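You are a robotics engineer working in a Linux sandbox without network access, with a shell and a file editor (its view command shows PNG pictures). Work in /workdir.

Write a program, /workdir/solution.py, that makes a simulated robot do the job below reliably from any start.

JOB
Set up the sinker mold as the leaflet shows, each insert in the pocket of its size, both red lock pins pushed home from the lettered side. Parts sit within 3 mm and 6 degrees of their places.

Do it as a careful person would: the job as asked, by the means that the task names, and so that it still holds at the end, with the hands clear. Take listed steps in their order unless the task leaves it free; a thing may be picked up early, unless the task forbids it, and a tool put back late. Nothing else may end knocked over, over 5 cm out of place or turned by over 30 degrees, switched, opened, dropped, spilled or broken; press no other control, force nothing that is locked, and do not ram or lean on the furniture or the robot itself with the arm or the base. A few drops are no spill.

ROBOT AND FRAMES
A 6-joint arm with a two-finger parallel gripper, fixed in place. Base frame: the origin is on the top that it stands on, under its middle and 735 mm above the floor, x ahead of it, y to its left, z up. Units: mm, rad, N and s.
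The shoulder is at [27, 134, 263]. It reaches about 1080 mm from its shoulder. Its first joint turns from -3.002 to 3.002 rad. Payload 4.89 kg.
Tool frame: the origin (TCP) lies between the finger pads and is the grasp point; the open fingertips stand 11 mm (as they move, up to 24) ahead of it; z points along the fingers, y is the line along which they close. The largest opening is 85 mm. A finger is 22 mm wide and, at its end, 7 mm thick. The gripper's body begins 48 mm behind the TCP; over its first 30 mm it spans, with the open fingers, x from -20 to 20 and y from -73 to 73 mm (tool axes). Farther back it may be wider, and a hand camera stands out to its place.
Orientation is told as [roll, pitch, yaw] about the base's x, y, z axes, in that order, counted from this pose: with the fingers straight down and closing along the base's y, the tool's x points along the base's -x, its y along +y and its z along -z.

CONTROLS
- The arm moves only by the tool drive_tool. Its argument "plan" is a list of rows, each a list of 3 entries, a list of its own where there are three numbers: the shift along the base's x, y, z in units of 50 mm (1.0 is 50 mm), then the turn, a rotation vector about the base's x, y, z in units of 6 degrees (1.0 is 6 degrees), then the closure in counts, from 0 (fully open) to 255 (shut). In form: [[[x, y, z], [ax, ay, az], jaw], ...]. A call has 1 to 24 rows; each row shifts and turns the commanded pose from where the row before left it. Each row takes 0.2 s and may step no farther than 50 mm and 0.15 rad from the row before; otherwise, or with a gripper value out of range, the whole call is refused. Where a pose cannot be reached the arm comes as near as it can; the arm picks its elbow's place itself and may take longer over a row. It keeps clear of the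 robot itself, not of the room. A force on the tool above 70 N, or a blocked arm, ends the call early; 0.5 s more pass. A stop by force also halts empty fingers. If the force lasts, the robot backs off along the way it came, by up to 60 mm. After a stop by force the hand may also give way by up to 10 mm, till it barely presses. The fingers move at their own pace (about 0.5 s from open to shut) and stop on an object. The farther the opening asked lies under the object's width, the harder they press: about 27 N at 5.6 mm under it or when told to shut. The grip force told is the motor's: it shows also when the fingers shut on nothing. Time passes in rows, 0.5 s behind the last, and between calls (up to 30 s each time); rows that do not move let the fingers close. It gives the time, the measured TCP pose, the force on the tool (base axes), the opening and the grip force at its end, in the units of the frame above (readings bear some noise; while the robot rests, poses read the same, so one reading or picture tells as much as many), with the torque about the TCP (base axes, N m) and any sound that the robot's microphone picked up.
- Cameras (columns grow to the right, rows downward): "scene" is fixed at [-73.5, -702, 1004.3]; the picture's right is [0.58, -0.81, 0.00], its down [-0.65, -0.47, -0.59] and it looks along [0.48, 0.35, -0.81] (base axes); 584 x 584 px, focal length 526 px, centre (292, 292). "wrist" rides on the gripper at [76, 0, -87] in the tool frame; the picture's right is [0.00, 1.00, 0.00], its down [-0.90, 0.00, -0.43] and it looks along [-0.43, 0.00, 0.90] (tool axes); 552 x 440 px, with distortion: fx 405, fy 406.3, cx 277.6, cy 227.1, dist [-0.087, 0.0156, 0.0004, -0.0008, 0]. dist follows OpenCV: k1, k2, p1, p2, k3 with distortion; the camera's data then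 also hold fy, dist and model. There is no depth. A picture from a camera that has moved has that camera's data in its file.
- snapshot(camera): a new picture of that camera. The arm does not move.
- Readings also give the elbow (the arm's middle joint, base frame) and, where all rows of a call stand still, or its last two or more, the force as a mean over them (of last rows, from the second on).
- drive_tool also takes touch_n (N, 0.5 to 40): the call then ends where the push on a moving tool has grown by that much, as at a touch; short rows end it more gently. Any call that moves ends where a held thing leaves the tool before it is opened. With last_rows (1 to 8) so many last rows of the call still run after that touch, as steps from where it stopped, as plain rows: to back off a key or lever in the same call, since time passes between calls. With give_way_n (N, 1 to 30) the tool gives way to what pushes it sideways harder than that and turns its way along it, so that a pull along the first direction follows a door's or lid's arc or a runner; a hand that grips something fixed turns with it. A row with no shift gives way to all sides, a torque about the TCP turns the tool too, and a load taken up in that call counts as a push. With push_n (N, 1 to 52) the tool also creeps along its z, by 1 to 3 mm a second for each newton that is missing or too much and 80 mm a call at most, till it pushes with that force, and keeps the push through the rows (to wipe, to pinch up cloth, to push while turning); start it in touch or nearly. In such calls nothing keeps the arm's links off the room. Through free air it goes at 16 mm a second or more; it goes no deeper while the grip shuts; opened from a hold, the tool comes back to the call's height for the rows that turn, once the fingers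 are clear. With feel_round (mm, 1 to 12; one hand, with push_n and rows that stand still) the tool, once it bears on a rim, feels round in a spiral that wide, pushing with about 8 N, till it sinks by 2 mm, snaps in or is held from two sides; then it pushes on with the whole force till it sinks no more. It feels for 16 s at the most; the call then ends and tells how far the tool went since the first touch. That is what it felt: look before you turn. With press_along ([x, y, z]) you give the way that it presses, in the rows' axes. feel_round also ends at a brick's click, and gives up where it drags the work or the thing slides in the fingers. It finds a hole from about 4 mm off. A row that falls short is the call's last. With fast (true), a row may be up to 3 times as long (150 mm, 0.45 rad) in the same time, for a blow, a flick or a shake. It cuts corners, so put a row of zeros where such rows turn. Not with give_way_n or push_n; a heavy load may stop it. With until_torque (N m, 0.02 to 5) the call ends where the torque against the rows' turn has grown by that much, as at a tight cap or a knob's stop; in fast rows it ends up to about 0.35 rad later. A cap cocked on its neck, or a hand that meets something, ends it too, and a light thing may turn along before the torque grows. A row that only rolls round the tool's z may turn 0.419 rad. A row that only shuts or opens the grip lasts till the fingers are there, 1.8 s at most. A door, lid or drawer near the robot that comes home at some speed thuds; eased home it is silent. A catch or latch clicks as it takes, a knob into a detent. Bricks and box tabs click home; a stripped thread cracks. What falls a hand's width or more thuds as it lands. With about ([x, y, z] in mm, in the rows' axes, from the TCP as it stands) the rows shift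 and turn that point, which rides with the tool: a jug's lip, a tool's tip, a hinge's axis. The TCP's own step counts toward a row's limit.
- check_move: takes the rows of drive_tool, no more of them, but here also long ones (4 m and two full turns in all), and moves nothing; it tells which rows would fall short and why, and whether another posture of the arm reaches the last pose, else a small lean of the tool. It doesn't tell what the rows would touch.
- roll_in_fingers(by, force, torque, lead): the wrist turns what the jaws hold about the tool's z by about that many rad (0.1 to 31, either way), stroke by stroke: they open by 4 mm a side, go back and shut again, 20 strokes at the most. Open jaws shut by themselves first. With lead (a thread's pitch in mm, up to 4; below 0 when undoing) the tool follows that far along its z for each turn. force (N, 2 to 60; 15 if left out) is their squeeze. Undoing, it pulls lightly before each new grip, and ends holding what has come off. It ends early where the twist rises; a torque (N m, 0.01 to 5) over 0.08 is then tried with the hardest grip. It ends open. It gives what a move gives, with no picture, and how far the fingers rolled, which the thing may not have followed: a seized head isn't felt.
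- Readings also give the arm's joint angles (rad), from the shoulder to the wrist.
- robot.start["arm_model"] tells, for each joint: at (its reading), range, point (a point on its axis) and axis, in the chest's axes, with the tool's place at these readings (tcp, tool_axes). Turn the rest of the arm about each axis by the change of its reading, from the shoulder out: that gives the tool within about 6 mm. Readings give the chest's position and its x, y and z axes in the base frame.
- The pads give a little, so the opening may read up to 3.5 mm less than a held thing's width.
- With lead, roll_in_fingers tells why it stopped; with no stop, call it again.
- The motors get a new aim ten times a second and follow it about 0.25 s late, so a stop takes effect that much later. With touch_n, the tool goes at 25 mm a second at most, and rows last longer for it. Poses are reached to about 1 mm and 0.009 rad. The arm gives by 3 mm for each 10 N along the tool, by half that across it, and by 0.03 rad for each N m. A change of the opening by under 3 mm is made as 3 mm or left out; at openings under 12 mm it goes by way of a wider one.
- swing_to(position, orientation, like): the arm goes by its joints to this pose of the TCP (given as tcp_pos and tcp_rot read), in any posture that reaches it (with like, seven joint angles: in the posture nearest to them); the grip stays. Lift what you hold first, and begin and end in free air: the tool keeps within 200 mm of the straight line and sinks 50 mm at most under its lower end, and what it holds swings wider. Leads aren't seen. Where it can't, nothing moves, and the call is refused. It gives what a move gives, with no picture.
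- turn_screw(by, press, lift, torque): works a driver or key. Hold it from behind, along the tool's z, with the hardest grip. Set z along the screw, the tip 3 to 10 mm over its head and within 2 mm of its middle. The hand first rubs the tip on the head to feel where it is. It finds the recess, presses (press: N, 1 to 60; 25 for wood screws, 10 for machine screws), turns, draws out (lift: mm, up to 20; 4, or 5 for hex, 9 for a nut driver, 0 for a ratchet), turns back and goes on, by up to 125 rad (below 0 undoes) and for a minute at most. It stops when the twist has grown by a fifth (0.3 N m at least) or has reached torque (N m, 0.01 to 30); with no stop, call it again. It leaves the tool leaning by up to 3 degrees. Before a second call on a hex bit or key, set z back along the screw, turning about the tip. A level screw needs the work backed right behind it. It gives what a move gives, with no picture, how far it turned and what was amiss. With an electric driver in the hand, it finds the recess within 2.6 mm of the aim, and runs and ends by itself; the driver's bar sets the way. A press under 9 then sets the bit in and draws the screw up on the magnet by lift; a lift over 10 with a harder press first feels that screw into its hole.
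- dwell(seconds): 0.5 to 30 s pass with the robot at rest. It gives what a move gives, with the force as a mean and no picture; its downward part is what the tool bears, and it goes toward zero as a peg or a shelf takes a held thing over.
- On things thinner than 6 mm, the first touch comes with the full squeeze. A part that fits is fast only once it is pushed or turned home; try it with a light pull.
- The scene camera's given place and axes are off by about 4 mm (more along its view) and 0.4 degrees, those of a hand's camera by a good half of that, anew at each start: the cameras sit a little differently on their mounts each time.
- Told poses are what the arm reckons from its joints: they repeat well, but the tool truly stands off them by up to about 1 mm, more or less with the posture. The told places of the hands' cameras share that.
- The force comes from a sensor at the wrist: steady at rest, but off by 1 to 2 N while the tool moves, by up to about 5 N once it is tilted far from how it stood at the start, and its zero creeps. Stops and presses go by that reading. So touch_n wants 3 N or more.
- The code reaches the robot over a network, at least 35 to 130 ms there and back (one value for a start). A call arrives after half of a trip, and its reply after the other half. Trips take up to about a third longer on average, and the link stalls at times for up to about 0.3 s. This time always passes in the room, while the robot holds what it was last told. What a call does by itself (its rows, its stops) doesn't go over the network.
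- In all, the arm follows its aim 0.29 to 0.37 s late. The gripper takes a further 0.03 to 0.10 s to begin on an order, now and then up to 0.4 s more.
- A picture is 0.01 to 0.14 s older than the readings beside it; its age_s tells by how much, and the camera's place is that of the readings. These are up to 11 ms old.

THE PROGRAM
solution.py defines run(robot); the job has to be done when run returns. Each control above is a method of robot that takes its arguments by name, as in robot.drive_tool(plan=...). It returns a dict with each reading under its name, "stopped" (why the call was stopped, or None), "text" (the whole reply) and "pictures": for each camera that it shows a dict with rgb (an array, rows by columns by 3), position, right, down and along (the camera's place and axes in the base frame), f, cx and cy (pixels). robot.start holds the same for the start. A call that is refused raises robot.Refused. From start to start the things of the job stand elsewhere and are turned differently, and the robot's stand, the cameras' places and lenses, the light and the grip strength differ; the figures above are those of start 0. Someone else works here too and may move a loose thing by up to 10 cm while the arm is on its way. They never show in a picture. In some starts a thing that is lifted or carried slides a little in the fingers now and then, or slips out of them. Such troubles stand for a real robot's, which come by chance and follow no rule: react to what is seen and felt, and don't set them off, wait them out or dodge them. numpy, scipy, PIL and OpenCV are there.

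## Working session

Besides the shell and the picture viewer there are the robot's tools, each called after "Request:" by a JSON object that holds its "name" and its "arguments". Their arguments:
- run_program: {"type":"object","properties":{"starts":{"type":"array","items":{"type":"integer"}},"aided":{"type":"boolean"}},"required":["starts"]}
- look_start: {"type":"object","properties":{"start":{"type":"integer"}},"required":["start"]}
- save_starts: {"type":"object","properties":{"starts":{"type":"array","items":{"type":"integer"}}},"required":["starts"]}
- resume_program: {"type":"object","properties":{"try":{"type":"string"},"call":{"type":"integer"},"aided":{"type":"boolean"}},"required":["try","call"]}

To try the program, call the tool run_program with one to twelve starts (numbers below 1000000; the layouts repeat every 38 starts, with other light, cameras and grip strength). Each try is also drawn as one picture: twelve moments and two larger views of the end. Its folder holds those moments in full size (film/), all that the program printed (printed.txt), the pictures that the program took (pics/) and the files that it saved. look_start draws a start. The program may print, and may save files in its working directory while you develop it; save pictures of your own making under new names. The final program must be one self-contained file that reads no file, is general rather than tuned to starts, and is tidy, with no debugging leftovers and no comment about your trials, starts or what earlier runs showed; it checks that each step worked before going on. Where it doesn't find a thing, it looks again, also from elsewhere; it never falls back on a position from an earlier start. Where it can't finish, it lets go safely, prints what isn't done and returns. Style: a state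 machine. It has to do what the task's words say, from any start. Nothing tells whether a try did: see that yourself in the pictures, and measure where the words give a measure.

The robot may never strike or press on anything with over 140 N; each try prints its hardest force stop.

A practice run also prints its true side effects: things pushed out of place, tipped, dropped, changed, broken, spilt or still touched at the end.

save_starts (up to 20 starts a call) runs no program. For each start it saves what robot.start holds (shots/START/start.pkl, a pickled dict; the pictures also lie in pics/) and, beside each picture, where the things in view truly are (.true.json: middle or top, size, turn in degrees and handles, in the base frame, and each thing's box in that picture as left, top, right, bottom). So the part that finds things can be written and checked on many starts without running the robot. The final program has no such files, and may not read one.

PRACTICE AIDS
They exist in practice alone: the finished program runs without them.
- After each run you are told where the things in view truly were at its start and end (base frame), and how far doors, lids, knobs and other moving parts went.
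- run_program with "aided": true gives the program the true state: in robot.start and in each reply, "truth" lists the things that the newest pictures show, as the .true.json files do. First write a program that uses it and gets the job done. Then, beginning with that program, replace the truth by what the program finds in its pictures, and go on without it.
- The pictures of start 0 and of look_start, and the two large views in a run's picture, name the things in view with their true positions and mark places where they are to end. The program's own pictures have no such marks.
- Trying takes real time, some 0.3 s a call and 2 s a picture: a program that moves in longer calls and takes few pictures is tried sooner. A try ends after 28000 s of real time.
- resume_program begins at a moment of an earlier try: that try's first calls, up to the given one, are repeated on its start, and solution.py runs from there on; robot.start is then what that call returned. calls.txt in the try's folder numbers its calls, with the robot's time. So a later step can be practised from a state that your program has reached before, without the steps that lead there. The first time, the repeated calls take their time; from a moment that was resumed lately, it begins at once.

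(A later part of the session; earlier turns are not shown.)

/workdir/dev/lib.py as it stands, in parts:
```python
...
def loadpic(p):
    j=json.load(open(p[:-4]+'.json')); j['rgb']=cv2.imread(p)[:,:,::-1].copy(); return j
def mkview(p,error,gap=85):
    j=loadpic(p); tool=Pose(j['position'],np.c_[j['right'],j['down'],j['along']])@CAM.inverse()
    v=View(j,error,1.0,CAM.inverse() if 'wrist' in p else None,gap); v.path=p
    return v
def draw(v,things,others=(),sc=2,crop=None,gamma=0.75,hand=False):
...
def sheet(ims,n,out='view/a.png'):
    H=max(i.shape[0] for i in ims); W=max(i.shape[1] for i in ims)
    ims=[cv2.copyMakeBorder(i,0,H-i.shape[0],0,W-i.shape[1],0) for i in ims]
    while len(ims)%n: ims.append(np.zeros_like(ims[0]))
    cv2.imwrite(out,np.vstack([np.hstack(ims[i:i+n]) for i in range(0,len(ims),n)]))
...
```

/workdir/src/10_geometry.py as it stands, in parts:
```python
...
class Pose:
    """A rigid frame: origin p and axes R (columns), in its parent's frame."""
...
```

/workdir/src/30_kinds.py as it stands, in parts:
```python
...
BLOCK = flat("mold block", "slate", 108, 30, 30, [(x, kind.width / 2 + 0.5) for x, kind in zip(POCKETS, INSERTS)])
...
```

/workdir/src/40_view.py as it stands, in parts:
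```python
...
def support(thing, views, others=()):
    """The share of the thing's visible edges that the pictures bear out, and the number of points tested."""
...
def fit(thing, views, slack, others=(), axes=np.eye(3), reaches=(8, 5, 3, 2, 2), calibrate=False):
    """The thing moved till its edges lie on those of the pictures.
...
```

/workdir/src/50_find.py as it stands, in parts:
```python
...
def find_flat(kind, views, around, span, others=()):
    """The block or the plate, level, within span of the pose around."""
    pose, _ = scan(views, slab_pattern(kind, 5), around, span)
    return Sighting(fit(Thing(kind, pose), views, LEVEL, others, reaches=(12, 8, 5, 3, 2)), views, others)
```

Request:
{"name": "run_program", "arguments": {"starts": [1019,1020,1021,1022,1023,1024,1025,1026,1027,1028,1029,1030]}}

```text
start 1019: the program ran to its end; ended at 500 s after 240 calls; force stops 0; side effects: none; picture: runs/034_start1019/film.png
truly, at the start (base frame, mm): quarter ounce insert middle [347.0, -225.0, 30.0], turned 160.0 degrees; half ounce insert middle [216.0, -333.0, 30.0], turned 110.0 degrees; one ounce insert middle [350.0, -443.0, 14.0], turned 180.0 degrees; two ounce insert middle [550.0, -398.0, 30.0], turned -21.0 degrees; sprue plate middle [485.0, -177.0, 28.0], turned 0.0 degrees; lock pin middle [295.0, -185.0, 27.0], turned 0.0 degrees; lock pin middle [695.0, -185.0, 27.0], turned 0.0 degrees; core pin middle [675.0, -336.0, 45.0], turned 0.0 degrees; core pin middle [729.0, -337.0, 45.0], turned 0.0 degrees; core pin middle [675.0, -276.0, 45.0], turned 0.0 degrees; core pin middle [730.0, -276.0, 45.0], turned 0.0 degrees; pouring cup middle [294.0, -428.0, 15.0], turned 38.0 degrees; mold block middle [495.0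, -297.0, 50.0], turned 0.0 degrees; mold parts board middle [495.0, -262.0, 21.0], turned 0.0 degrees
truly, at the end (base frame, mm): half ounce insert middle [475.0, -297.0, 42.0], turned 138.0 degrees; one ounce insert middle [514.0, -297.0, 42.0], turned 107.0 degrees; two ounce insert middle [555.0, -297.0, 42.0], turned 160.0 degrees; sprue plate middle [494.0, -297.0, 66.0], turned 0.0 degrees; lock pin middle [400.0, -308.0, 75.0], turned 0.0 degrees; lock pin middle [589.0, -308.0, 75.0], turned -1.0 degrees; core pin middle [474.0, -297.0, 65.0], turned -15.0 degrees; core pin middle [554.0, -297.0, 65.0], turned 165.0 degrees; core pin middle [434.0, -297.0, 65.0], turned 75.0 degrees; core pin middle [514.0, -296.0, 65.0], turned -15.0 degrees; pouring cup middle [494.0, -296.0, 77.0], turned 47.0 degrees; mold leaflet middle [522.0, 11.0, 133.0], turned 5.0 degrees
The pouring cup slipped out of the fingers.
The mold is set up.

start 1020: the program ran to its end; ended at 583 s after 281 calls; force stops 0; side effects: none; picture: runs/034_start1020/film.png
truly, at the start (base frame, mm): quarter ounce insert middle [285.0, -406.0, 30.0], turned -126.0 degrees; half ounce insert middle [282.0, -484.0, 12.0], turned 180.0 degrees; one ounce insert middle [67.0, -412.0, 18.0], turned -34.0 degrees; two ounce insert middle [149.0, -390.0, 30.0], turned -60.0 degrees; sprue plate middle [385.0, -227.0, 28.0], turned 0.0 degrees; lock pin middle [195.0, -235.0, 27.0], turned 0.0 degrees; lock pin middle [595.0, -235.0, 27.0], turned 0.0 degrees; core pin middle [575.0, -386.0, 45.0], turned 0.0 degrees; core pin middle [629.0, -387.0, 45.0], turned 0.0 degrees; core pin middle [575.0, -326.0, 45.0], turned 0.0 degrees; core pin middle [630.0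, -326.0, 45.0], turned 0.0 degrees; pouring cup middle [338.0, -152.0, 15.0], turned 154.0 degrees; mold leaflet middle [410.0, -20.0, 133.0], turned 1.0 degrees
truly, at the end (base frame, mm): sprue plate middle [396.0, -346.0, 66.0], turned 0.0 degrees; lock pin middle [302.0, -358.0, 75.0], turned 2.0 degrees; lock pin middle [490.0, -358.0, 75.0], turned 1.0 degrees; core pin middle [376.0, -347.0, 65.0], turned -15.0 degrees; core pin middle [457.0, -346.0, 65.0], turned 165.0 degrees; core pin middle [335.0, -346.0, 65.0], turned 75.0 degrees; core pin middle [416.0, -347.0, 65.0], turned -30.0 degrees; pouring cup middle [397.0, -347.0, 77.0], turned 153.0 degrees; mold leaflet middle [410.0, -22.0, 133.0], turned 1.0 degrees
The mold is set up.

start 1021: the program ran to its end; ended at 488 s after 246 calls; force stops 0; side effects: none; picture: runs/034_start1021/film.png
truly, at the start (base frame, mm): quarter ounce insert middle [368.0, -199.0, 30.0], turned -144.0 degrees; half ounce insert middle [336.0, -103.0, 30.0], turned 160.0 degrees; one ounce insert middle [397.0, -149.0, 30.0], turned 16.0 degrees; two ounce insert middle [277.0, -190.0, 18.0], turned 1.0 degrees; sprue plate middle [397.0, 147.0, 28.0], turned 45.0 degrees; lock pin middle [268.0, 7.0, 27.0], turned 45.0 degrees; lock pin middle [551.0, 290.0, 27.0], turned 45.0 degrees; core pin middle [644.0, 169.0, 45.0], turned 45.0 degrees; core pin middle [683.0, 206.0, 45.0], turned 45.0 degrees; core pin middle [602.0, 212.0, 45.0], turned 45.0 degrees; core pin middle [641.0, 251.0, 45.0], turned 45.0 degrees; pouring cup middle [298.0, -45.0, 27.0], turned 25.0 degrees; mold leaflet middle [291.0, 301.0, 133.0], turned 42.0 degrees; orange cloth middle [762.0, 447.0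, 22.0], its own corners [[775.0, 354.0, 13.0], [783.0, 434.0, 1.0], [867.0, 459.0, 20.0], [653.0, 467.0, 1.0]], 25% lying open
truly, at the end (base frame, mm): sprue plate middle [489.0, 69.0, 66.0], turned 45.0 degrees; lock pin middle [431.0, -6.0, 75.0], turned 44.0 degrees; lock pin middle [564.0, 127.0, 75.0], turned 45.0 degrees; core pin middle [474.0, 55.0, 65.0], turned 20.0 degrees; core pin middle [532.0, 111.0, 65.0], turned -150.0 degrees; core pin middle [447.0, 26.0, 65.0], turned 120.0 degrees; core pin middle [503.0, 83.0, 65.0], turned 16.0 degrees; pouring cup middle [489.0, 69.0, 77.0], turned 89.0 degrees; mold leaflet middle [290.0, 299.0, 133.0], turned 43.0 degrees
The pouring cup slipped out of the fingers.
The mold is set up.

start 1022: the program ran to its end; ended at 524 s after 276 calls; force stops 0; side effects: none; picture: runs/034_start1022/film.png
truly, at the start (base frame, mm): quarter ounce insert middle [192.0, -293.0, 30.0], turned -56.0 degrees; half ounce insert middle [390.0, -466.0, 18.0], turned -166.0 degrees; one ounce insert middle [172.0, -478.0, 18.0], turned -151.0 degrees; two ounce insert middle [233.0, -410.0, 30.0], turned 102.0 degrees; sprue plate middle [435.0, -227.0, 28.0], turned 0.0 degrees; lock pin middle [245.0, -235.0, 27.0], turned 0.0 degrees; lock pin middle [645.0, -235.0, 27.0], turned 0.0 degrees; core pin middle [625.0, -386.0, 45.0], turned 0.0 degrees; core pin middle [679.0, -387.0, 45.0], turned 0.0 degrees; core pin middle [625.0, -326.0, 45.0], turned 0.0 degrees; core pin middle [680.0, -326.0, 45.0], turned 0.0 degrees; pouring cup middle [168.0, -363.0, 27.0], turned -18.0 degrees; mold leaflet middle [449.0, -23.0, 133.0], turned 2.0 degrees
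truly, at the end (base frame, mm): sprue plate middle [446.0, -348.0, 66.0], turned 0.0 degrees; lock pin middle [352.0, -360.0, 75.0], turned 1.0 degrees; lock pin middle [540.0, -360.0, 75.0], turned 0.0 degrees; core pin middle [426.0, -349.0, 65.0], turned -15.0 degrees; core pin middle [506.0, -349.0, 65.0], turned 166.0 degrees; core pin middle [385.0, -349.0, 65.0], turned 75.0 degrees; core pin middle [465.0, -348.0, 65.0], turned -15.0 degrees; pouring cup middle [447.0, -349.0, 77.0], turned 28.0 degrees; mold leaflet middle [450.0, -24.0, 133.0], turned 2.0 degrees
The mold is set up.

start 1023: the program ran to its end; ended at 512 s after 254 calls; force stops 0; side effects: none; picture: runs/034_start1023/film.png
truly, at the start (base frame, mm): quarter ounce insert middle [431.0, -285.0, 30.0], turned 117.0 degrees; half ounce insert middle [411.0, -485.0, 12.0], turned 178.0 degrees; one ounce insert middle [334.0, -481.0, 18.0], turned 123.0 degrees; two ounce insert middle [570.0, -411.0, 30.0], turned -24.0 degrees; sprue plate middle [485.0, -227.0, 28.0], turned 0.0 degrees; lock pin middle [295.0, -235.0, 27.0], turned 0.0 degrees; lock pin middle [695.0, -235.0, 27.0], turned 0.0 degrees; core pin middle [675.0, -386.0, 45.0], turned 0.0 degrees; core pin middle [729.0, -387.0, 45.0], turned 0.0 degrees; core pin middle [675.0, -326.0, 45.0], turned 0.0 degrees; core pin middle [730.0, -326.0, 45.0], turned 0.0 degrees; pouring cup middle [247.0, -385.0, 27.0], turned -70.0 degrees; mold leaflet middle [483.0, -32.0, 133.0], turned 4.0 degrees; mold block middle [495.0, -347.0, 50.0], turned 0.0 degrees; mold parts board middle [495.0, -312.0, 21.0], turned 0.0 degrees
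truly, at the end (base frame, mm): sprue plate middle [495.0, -347.0, 66.0], turned 0.0 degrees; lock pin middle [401.0, -359.0, 75.0], turned 1.0 degrees; lock pin middle [589.0, -358.0, 75.0], turned 0.0 degrees; core pin middle [475.0, -347.0, 65.0], turned -15.0 degrees; core pin middle [556.0, -347.0, 65.0], turned 165.0 degrees; core pin middle [435.0, -347.0, 65.0], turned 75.0 degrees; core pin middle [515.0, -347.0, 65.0], turned -15.0 degrees; pouring cup middle [495.0, -347.0, 77.0], turned -37.0 degrees; mold leaflet middle [484.0, -33.0, 133.0], turned 4.0 degrees
The mold is set up.

start 1024: the program ran to its end; ended at 529 s after 272 calls; force stops 0; side effects: none; picture: runs/034_start1024/film.png
truly, at the start (base frame, mm): quarter ounce insert middle [380.0, -440.0, 30.0], turned -86.0 degrees; half ounce insert middle [415.0, -286.0, 30.0], turned -141.0 degrees; one ounce insert middle [320.0, -491.0, 14.0], turned 178.0 degrees; two ounce insert middle [252.0, -422.0, 30.0], turned 27.0 degrees; sprue plate middle [485.0, -227.0, 28.0], turned 0.0 degrees; lock pin middle [295.0, -235.0, 27.0], turned 0.0 degrees; lock pin middle [695.0, -235.0, 27.0], turned 0.0 degrees; core pin middle [675.0, -386.0, 45.0], turned 0.0 degrees; core pin middle [729.0, -387.0, 45.0], turned 0.0 degrees; core pin middle [675.0, -326.0, 45.0], turned 0.0 degrees; core pin middle [730.0, -326.0, 45.0], turned 0.0 degrees; pouring cup middle [218.0, -344.0, 27.0], turned 73.0 degrees; mold leaflet middle [482.0, -42.0, 133.0], turned 4.0 degrees
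truly, at the end (base frame, mm): sprue plate middle [496.0, -347.0, 66.0], turned 0.0 degrees; lock pin middle [402.0, -358.0, 75.0], turned 1.0 degrees; lock pin middle [590.0, -358.0, 75.0], turned 0.0 degrees; core pin middle [476.0, -347.0, 65.0], turned -29.0 degrees; core pin middle [556.0, -347.0, 65.0], turned 165.0 degrees; core pin middle [436.0, -347.0, 65.0], turned 77.0 degrees; core pin middle [517.0, -347.0, 65.0], turned -15.0 degrees; pouring cup middle [497.0, -347.0, 77.0], turned 118.0 degrees; mold leaflet middle [481.0, -42.0, 133.0], turned 4.0 degrees
The sprue plate has shifted in the fingers.
The mold is set up.

start 1025: the program ran to its end; ended at 574 s after 282 calls; force stops 0; side effects: none; picture: runs/034_start1025/film.png
truly, at the start (base frame, mm): quarter ounce insert middle [377.0, -280.0, 30.0], turned 89.0 degrees; half ounce insert middle [290.0, -469.0, 18.0], turned -5.0 degrees; one ounce insert middle [376.0, -418.0, 30.0], turned -4.0 degrees; two ounce insert middle [280.0, -417.0, 30.0], turned -178.0 degrees; sprue plate middle [435.0, -227.0, 28.0], turned 0.0 degrees; lock pin middle [245.0, -235.0, 27.0], turned 0.0 degrees; lock pin middle [645.0, -235.0, 27.0], turned 0.0 degrees; core pin middle [625.0, -386.0, 45.0], turned 0.0 degrees; core pin middle [679.0, -387.0, 45.0], turned 0.0 degrees; core pin middle [625.0, -326.0, 45.0], turned 0.0 degrees; core pin middle [680.0, -326.0, 45.0], turned 0.0 degrees; pouring cup middle [139.0, -338.0, 15.0], turned -59.0 degrees; mold leaflet middle [466.0, -27.0, 133.0], turned 1.0 degrees
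truly, at the end (base frame, mm): sprue plate middle [444.0, -347.0, 66.0], turned 0.0 degrees; lock pin middle [351.0, -358.0, 75.0], turned 1.0 degrees; lock pin middle [538.0, -359.0, 75.0], turned 0.0 degrees; core pin middle [424.0, -347.0, 65.0], turned -15.0 degrees; core pin middle [504.0, -348.0, 65.0], turned 165.0 degrees; core pin middle [384.0, -348.0, 65.0], turned 75.0 degrees; core pin middle [464.0, -347.0, 65.0], turned -16.0 degrees; pouring cup middle [444.0, -348.0, 77.0], turned 74.0 degrees; mold leaflet middle [467.0, -30.0, 133.0], turned 1.0 degrees
The 1 oz insert slipped out of the fingers.
The pouring cup slipped out of the fingers.
The mold is set up.

start 1026: the program ran to its end; ended at 153 s after 84 calls; force stops 0; side effects: none; picture: runs/034_start1026/film.png
truly, at the start (base frame, mm): quarter ounce insert middle [78.0, -406.0, 18.0], turned 25.0 degrees; half ounce insert middle [333.0, -416.0, 30.0], turned 63.0 degrees; one ounce insert middle [94.0, -358.0, 18.0], turned 2.0 degrees; two ounce insert middle [231.0, -473.0, 18.0], turned -90.0 degrees; sprue plate middle [385.0, -227.0, 28.0], turned 0.0 degrees; lock pin middle [195.0, -235.0, 27.0], turned 0.0 degrees; lock pin middle [595.0, -235.0, 27.0], turned 0.0 degrees; core pin middle [575.0, -386.0, 45.0], turned 0.0 degrees; core pin middle [629.0, -387.0, 45.0], turned 0.0 degrees; core pin middle [575.0, -326.0, 45.0], turned 0.0 degrees; core pin middle [630.0, -326.0, 45.0], turned 0.0 degrees; pouring cup middle [171.0, -429.0, 27.0], turned 157.0 degrees
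truly, at the end (base frame, mm): quarter ounce insert middle [78.0, -406.0, 18.0], turned 25.0 degrees; half ounce insert middle [333.0, -416.0, 30.0], turned 63.0 degrees; one ounce insert middle [94.0, -358.0, 18.0], turned 2.0 degrees; two ounce insert middle [231.0, -473.0, 18.0], turned -90.0 degrees; sprue plate middle [385.0, -227.0, 28.0], turned 0.0 degrees; lock pin middle [195.0, -235.0, 27.0], turned 0.0 degrees; lock pin middle [595.0, -235.0, 27.0], turned 0.0 degrees; core pin middle [575.0, -386.0, 45.0], turned 0.0 degrees; core pin middle [629.0, -387.0, 45.0], turned 0.0 degrees; core pin middle [575.0, -326.0, 45.0], turned 0.0 degrees; core pin middle [630.0, -326.0, 45.0], turned 0.0 degrees; pouring cup middle [171.0, -429.0, 27.0], turned 157.0 degrees; mold leaflet middle [404.0, -44.0, 133.0], turned 3.0 degrees
Not done (no headway in survey): 1/4 oz insert, 1/2 oz insert, 1 oz insert, 2 oz insert, sprue plate, lock pin 1, lock pin 2, core pin 1, core pin 2, core pin 3, core pin 4, pouring cup.

start 1027: the program ran to its end; ended at 719 s after 378 calls; force stops 0; side effects: none; picture: runs/034_start1027/film.png
truly, at the start (base frame, mm): quarter ounce insert middle [314.0, -327.0, 30.0], turned -87.0 degrees; half ounce insert middle [353.0, -469.0, 18.0], turned -47.0 degrees; one ounce insert middle [496.0, -433.0, 30.0], turned 142.0 degrees; two ounce insert middle [186.0, -436.0, 18.0], turned 66.0 degrees; sprue plate middle [485.0, -227.0, 28.0], turned 0.0 degrees; lock pin middle [295.0, -235.0, 27.0], turned 0.0 degrees; lock pin middle [695.0, -235.0, 27.0], turned 0.0 degrees; core pin middle [675.0, -386.0, 45.0], turned 0.0 degrees; core pin middle [729.0, -387.0, 45.0], turned 0.0 degrees;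 core pin middle [675.0, -326.0, 45.0], turned 0.0 degrees; core pin middle [730.0, -326.0, 45.0], turned 0.0 degrees; pouring cup middle [491.0, -173.0, 27.0], turned 57.0 degrees; mold leaflet middle [489.0, -25.0, 133.0], turned 0.0 degrees
truly, at the end (base frame, mm): sprue plate middle [496.0, -348.0, 66.0], turned 0.0 degrees; lock pin middle [402.0, -360.0, 75.0], turned 1.0 degrees; lock pin middle [590.0, -360.0, 75.0], turned 0.0 degrees; core pin middle [475.0, -348.0, 65.0], turned -15.0 degrees; core pin middle [557.0, -348.0, 65.0], turned 165.0 degrees; core pin middle [436.0, -348.0, 65.0], turned 75.0 degrees; core pin middle [517.0, -348.0, 65.0], turned -14.0 degrees; pouring cup middle [497.0, -348.0, 77.0], turned 37.0 degrees; mold leaflet middle [489.0, -30.0, 133.0], turned 0.0 degrees
The pouring cup has shifted in the fingers.
The mold is set up.

start 1028: the program ran to its end; ended at 670 s after 300 calls; force stops 0; side effects: none; picture: runs/034_start1028/film.png
truly, at the start (base frame, mm): quarter ounce insert middle [206.0, -482.0, 18.0], turned -112.0 degrees; half ounce insert middle [463.0, -406.0, 30.0], turned -8.0 degrees; one ounce insert middle [126.0, -393.0, 14.0], turned -86.0 degrees; two ounce insert middle [364.0, -475.0, 18.0], turned 103.0 degrees; sprue plate middle [435.0, -227.0, 28.0], turned 0.0 degrees; lock pin middle [245.0, -235.0, 27.0], turned 0.0 degrees; lock pin middle [645.0, -235.0, 27.0], turned 0.0 degrees; core pin middle [625.0, -386.0, 45.0], turned 0.0 degrees; core pin middle [679.0, -387.0, 45.0], turned 0.0 degrees; core pin middle [625.0, -326.0, 45.0], turned 0.0 degrees; core pin middle [680.0, -326.0, 45.0], turned 0.0 degrees; pouring cup middle [305.0, -469.0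, 15.0], turned -10.0 degrees; mold leaflet middle [430.0, -28.0, 133.0], turned 1.0 degrees
truly, at the end (base frame, mm): sprue plate middle [446.0, -340.0, 66.0], turned 4.0 degrees; lock pin middle [353.0, -359.0, 75.0], turned 5.0 degrees; lock pin middle [541.0, -352.0, 75.0], turned 6.0 degrees; core pin middle [625.0, -386.0, 45.0], turned 0.0 degrees; core pin middle [679.0, -387.0, 45.0], turned 0.0 degrees; core pin middle [625.0, -326.0, 45.0], turned 0.0 degrees; core pin middle [681.0, -326.0, 45.0], turned 0.0 degrees; pouring cup middle [305.0, -469.0, 15.0], turned -10.0 degrees; mold leaflet middle [431.0, -27.0, 133.0], turned 1.0 degrees
The 1 oz insert slipped out of the fingers.
Not done (no headway in check_seat): lock pin 2, core pin 1, core pin 2, core pin 3, core pin 4, pouring cup.

start 1029: the program ran to its end; ended at 496 s after 250 calls; force stops 0; side effects: none; picture: runs/034_start1029/film.png
truly, at the start (base frame, mm): quarter ounce insert middle [575.0, -209.0, 30.0], turned 13.0 degrees; half ounce insert middle [127.0, -334.0, 12.0], turned 90.0 degrees; one ounce insert middle [513.0, -428.0, 18.0], turned -2.0 degrees; two ounce insert middle [319.0, -441.0, 18.0], turned 127.0 degrees; sprue plate middle [435.0, -177.0, 28.0], turned 0.0 degrees; lock pin middle [245.0, -185.0, 27.0], turned 0.0 degrees; lock pin middle [645.0, -185.0, 27.0], turned 0.0 degrees; core pin middle [625.0, -336.0, 45.0], turned 0.0 degrees; core pin middle [679.0, -337.0, 45.0], turned 0.0 degrees; core pin middle [625.0, -276.0, 45.0], turned 0.0 degrees; core pin middle [680.0, -276.0, 45.0], turned 0.0 degrees; pouring cup middle [277.0, -354.0, 27.0], turned -51.0 degrees; mold block middle [445.0, -297.0, 50.0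], turned 0.0 degrees; mold parts board middle [445.0, -262.0, 21.0], turned 0.0 degrees
truly, at the end (base frame, mm): sprue plate middle [445.0, -298.0, 66.0], turned 0.0 degrees; lock pin middle [352.0, -309.0, 75.0], turned 1.0 degrees; lock pin middle [539.0, -310.0, 75.0], turned -2.0 degrees; core pin middle [425.0, -298.0, 65.0], turned -15.0 degrees; core pin middle [505.0, -299.0, 65.0], turned 153.0 degrees; core pin middle [385.0, -298.0, 65.0], turned 75.0 degrees; core pin middle [465.0, -298.0, 65.0], turned -16.0 degrees; pouring cup middle [445.0, -299.0, 77.0], turned -21.0 degrees; mold leaflet middle [482.0, 26.0, 133.0], turned -1.0 degrees
The mold is set up.

start 1030: the program ran to its end; ended at 560 s after 265 calls; force stops 0; side effects: none; picture: runs/034_start1030/film.png
truly, at the start (base frame, mm): quarter ounce insert middle [532.0, -288.0, 30.0], turned -15.0 degrees; half ounce insert middle [396.0, -153.0, 12.0], turned 177.0 degrees; one ounce insert middle [365.0, -406.0, 30.0], turned 99.0 degrees; two ounce insert middle [233.0, -427.0, 30.0], turned -119.0 degrees; sprue plate middle [435.0, -227.0, 28.0], turned 0.0 degrees; lock pin middle [245.0, -235.0, 27.0], turned 0.0 degrees; lock pin middle [645.0, -235.0, 27.0], turned 0.0 degrees; core pin middle [625.0, -386.0, 45.0], turned 0.0 degrees; core pin middle [679.0, -387.0, 45.0], turned 0.0 degrees; core pin middle [625.0, -326.0, 45.0], turned 0.0 degrees; core pin middle [680.0, -326.0, 45.0], turned 0.0 degrees; pouring cup middle [218.0, -173.0, 27.0], turned -25.0 degrees; mold leaflet middle [485.0, -36.0, 133.0], turned 0.0 degrees
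truly, at the end (base frame, mm): sprue plate middle [445.0, -347.0, 66.0], turned 0.0 degrees; lock pin middle [351.0, -358.0, 75.0], turned 0.0 degrees; lock pin middle [538.0, -358.0, 75.0], turned -1.0 degrees; core pin middle [425.0, -346.0, 65.0], turned -48.0 degrees; core pin middle [505.0, -347.0, 65.0], turned 164.0 degrees; core pin middle [385.0, -346.0, 65.0], turned 76.0 degrees; core pin middle [464.0, -346.0, 65.0], turned -15.0 degrees; pouring cup middle [445.0, -346.0, 77.0], turned -26.0 degrees; mold leaflet middle [485.0, -36.0, 133.0], turned -1.0 degrees
The mold is set up.
```

```bash
cd /workdir && ls runs/034_start1026/pics | grep png | tr '\n' ' ' && python - <<'E'
import sys; sys.path.insert(0,'dev')
from lib import *
P=sorted(glob.glob('runs/034_start1026/pics/*.png'))
ims=[cv2.resize(cv2.imread(p),(460,367)) for p in P[2:14]]
print(P[2:14]); sheet(ims,4)
E
```

```text
000_scene.png 000_wrist.png 001_scene.png 004_wrist.png 016_wrist.png 019_wrist.png 021_wrist.png 023_wrist.png 026_wrist.png 028_wrist.png 031_wrist.png 033_wrist.png 037_wrist.png 039_wrist.png 042_wrist.png 044_wrist.png 047_wrist.png 049_wrist.png 052_wrist.png 056_wrist.png 058_wrist.png 061_wrist.png 063_wrist.png 066_wrist.png 068_wrist.png 071_wrist.png 075_wrist.png 077_wrist.png 079_wrist.png 082_wrist.png 084_wrist.png 087_wrist.png 089_wrist.png 093_wrist.png 105_wrist.png ['runs/034_start1026/pics/001_scene.png', 'runs/034_start1026/pics/004_wrist.png', 'runs/034_start1026/pics/016_wrist.png', 'runs/034_start1026/pics/019_wrist.png', 'runs/034_start1026/pics/021_wrist.png', 'runs/034_start1026/pics/023_wrist.png', 'runs/034_start1026/pics/026_wrist.png', 'runs/034_start1026/pics/028_wrist.png', 'runs/034_start1026/pics/031_wrist.png', 'runs/034_start1026/pics/033_wrist.png',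 'runs/034_start1026/pics/037_wrist.png', 'runs/034_start1026/pics/039_wrist.png']
```

View /workdir/view/a.png

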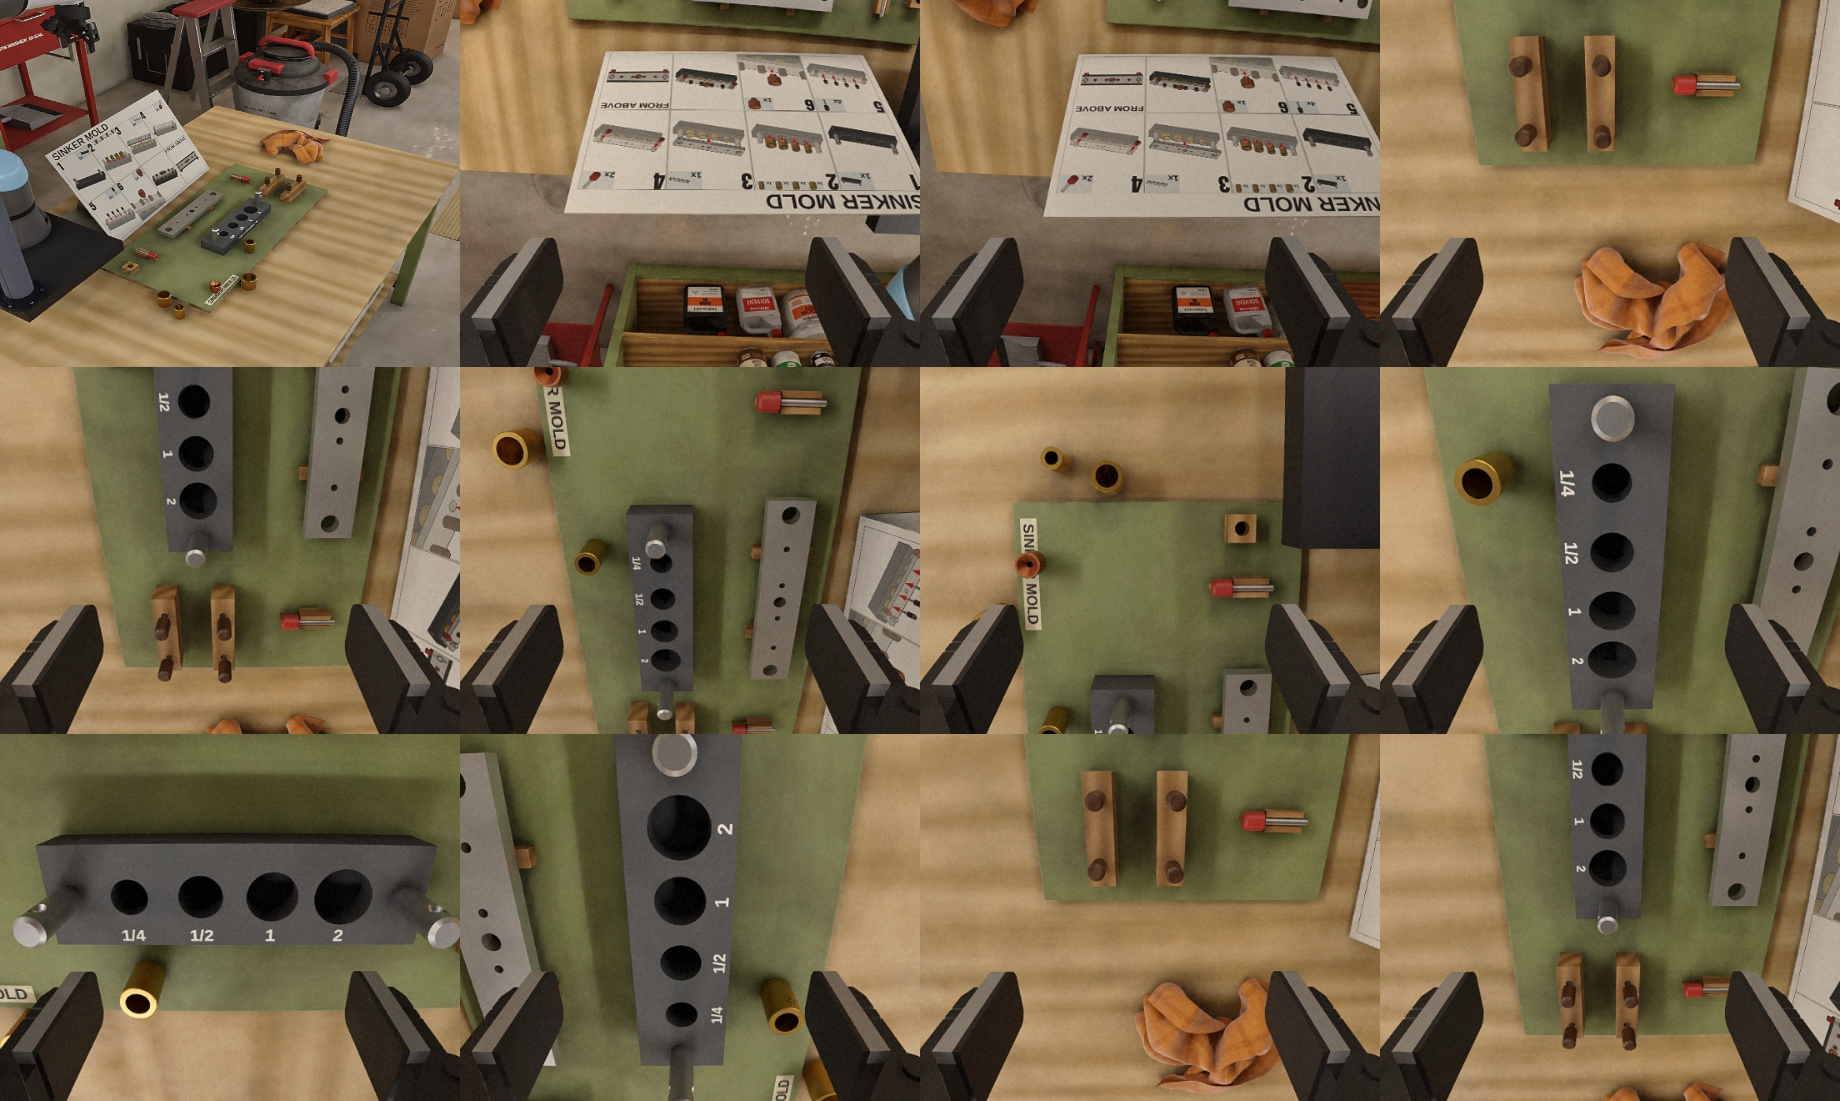

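```bash
cd /workdir && cat > dev/t56.py <<'E'
import sys; sys.path.insert(0,'dev')
from lib import *
run='runs/034_start1026/pics/'
err=np.zeros(7)
far=[mkview(run+f'{n:03d}_wrist.png',err) for n in (19,21,23,26)]
close=[mkview(run+f'{n:03d}_wrist.png',err) for n in (28,31,33)]
print({k:v for k,v in loadpic(run+'028_wrist.png').items() if k!='rgb'})
b=find_flat(BLOCK,far,Pose((395,-347,12)),(130,130,40)); print(b.pose.p,b.pose.yaw,b.score)
ims=[draw(v,[b],sc=1) for v in close]
for k,reaches in enumerate([(14,),(10,),(8,),(5,),(3,),(2,2,2)]): pass
t=fit(b,close,(5,5,.3,.1,.1,3),reaches=(14,10,8,5,3,2,2,2),calibrate=True); print(t.pose.p,t.pose.yaw,err,support(t,close),[support(t,[v]) for v in close])
ims+=[draw(v,[t],sc=1) for v in close]
sheet(ims,3)
E
OMP_NUM_THREADS=1 python dev/t56.py
```

```text
{'position': [287.6, -350.2, 220.7], 'right': [0.0004, 1.0, 0.0017], 'down': [0.9037, -0.0011, 0.4282], 'along': [0.4282, 0.0014, -0.9037], 'f': 405.0, 'cx': 277.6, 'cy': 227.1, 'fy': 406.3, 'dist': [-0.087, 0.0156, 0.0004, -0.0008, 0], 'model': 'radial', 'age_s': 0.093}
[ 389.6  -350.46   12.42] -0.008716491387189522 0.7688050197895331
[ 389.18 -346.78   12.43] 0.18328096676029262 [ 2.13  0.45  2.41  0.45  0.41 -0.04 -0.03] (np.float64(0.5179979135739283), 1858) [(np.float64(0.9149588272175198), 585), (np.float64(0.17620563529621236), 657), (np.float64(0.505555368682627), 616)]
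```

View /workdir/view/a.png

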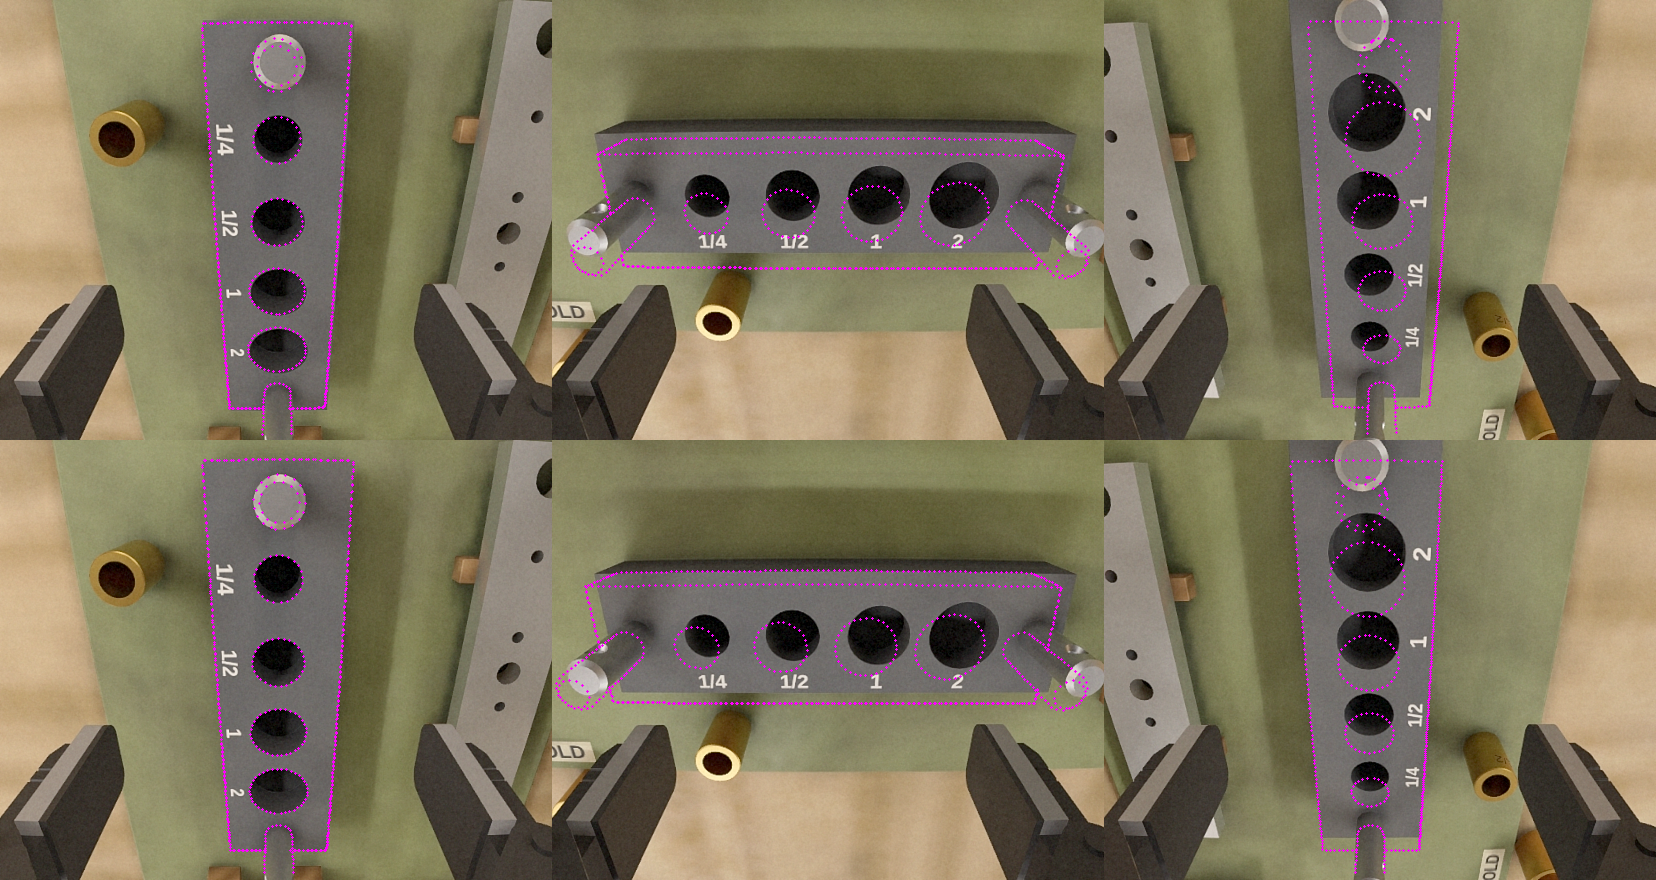

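```bash
cd /workdir && ls runs/034_start1028/pics | grep png | tail -42 | tr '\n' ' '; echo; sed -n '170,300p' runs/034_start1028/calls.txt | cut -c1-110 | head -20; cat dev/last.py
```

```text
149_wrist.png 151_wrist.png 158_wrist.png 170_wrist.png 173_wrist.png 178_wrist.png 186_wrist.png 188_wrist.png 193_wrist.png 201_wrist.png 203_wrist.png 215_wrist.png 218_wrist.png 221_wrist.png 227_wrist.png 243_wrist.png 246_wrist.png 248_wrist.png 250_wrist.png 251_wrist.png 254_wrist.png 256_wrist.png 262_wrist.png 265_wrist.png 268_wrist.png 274_wrist.png 277_wrist.png 279_wrist.png 286_wrist.png 289_wrist.png 291_wrist.png 298_wrist.png 301_wrist.png 303_wrist.png 309_wrist.png 313_wrist.png 315_wrist.png 321_wrist.png 324_wrist.png 326_wrist.png 335_wrist.png 345_wrist.png 
170 383.8 s drive_tool
171 385.6 s drive_tool
172 391.1 s drive_tool
173 393.9 s drive_tool
174 395.1 s drive_tool
175 396.6 s drive_tool
176 402.2 s drive_tool
177 403.4 s drive_tool
178 403.4 s snapshot
179 409.1 s drive_tool
180 411.8 s drive_tool
181 411.9 s snapshot
182 418.0 s drive_tool
183 420.4 s drive_tool
184 420.4 s snapshot
185 422.1 s drive_tool
186 425.1 s drive_tool
187 426.2 s drive_tool
188 430.8 s drive_tool
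189 430.8 s snapshot
import sys,glob,os,cv2,numpy as np
run,a,b,step,n,sc=sys.argv[1],int(sys.argv[2]),int(sys.argv[3]),int(sys.argv[4]),int(sys.argv[5]),float(sys.argv[6])
P=[p for p in sorted(glob.glob(f'runs/{run}/pics/*wrist.png')) if a<=int(os.path.basename(p)[:3])<=b][::step]; ims=[]
for p in P:
    im=cv2.imread(p); im=np.clip(im*(120/np.median(im[...,1]))**.7,0,255).astype(np.uint8); im=cv2.resize(im,None,fx=sc,fy=sc,interpolation=cv2.INTER_AREA); cv2.putText(im,os.path.basename(p)[:3],(4,16),0,.6,(255,255,255),2); ims.append(im)
while len(ims)%n: ims.append(ims[0]*0)
cv2.imwrite(sys.argv[7] if len(sys.argv)>7 else 'view/a.png',np.vstack([np.hstack(ims[i:i+n]) for i in range(0,len(ims),n)]))
```

```bash
cd /workdir && python dev/last.py 034_start1028 186 279 1 5 0.68
```

```text
(no output)
```

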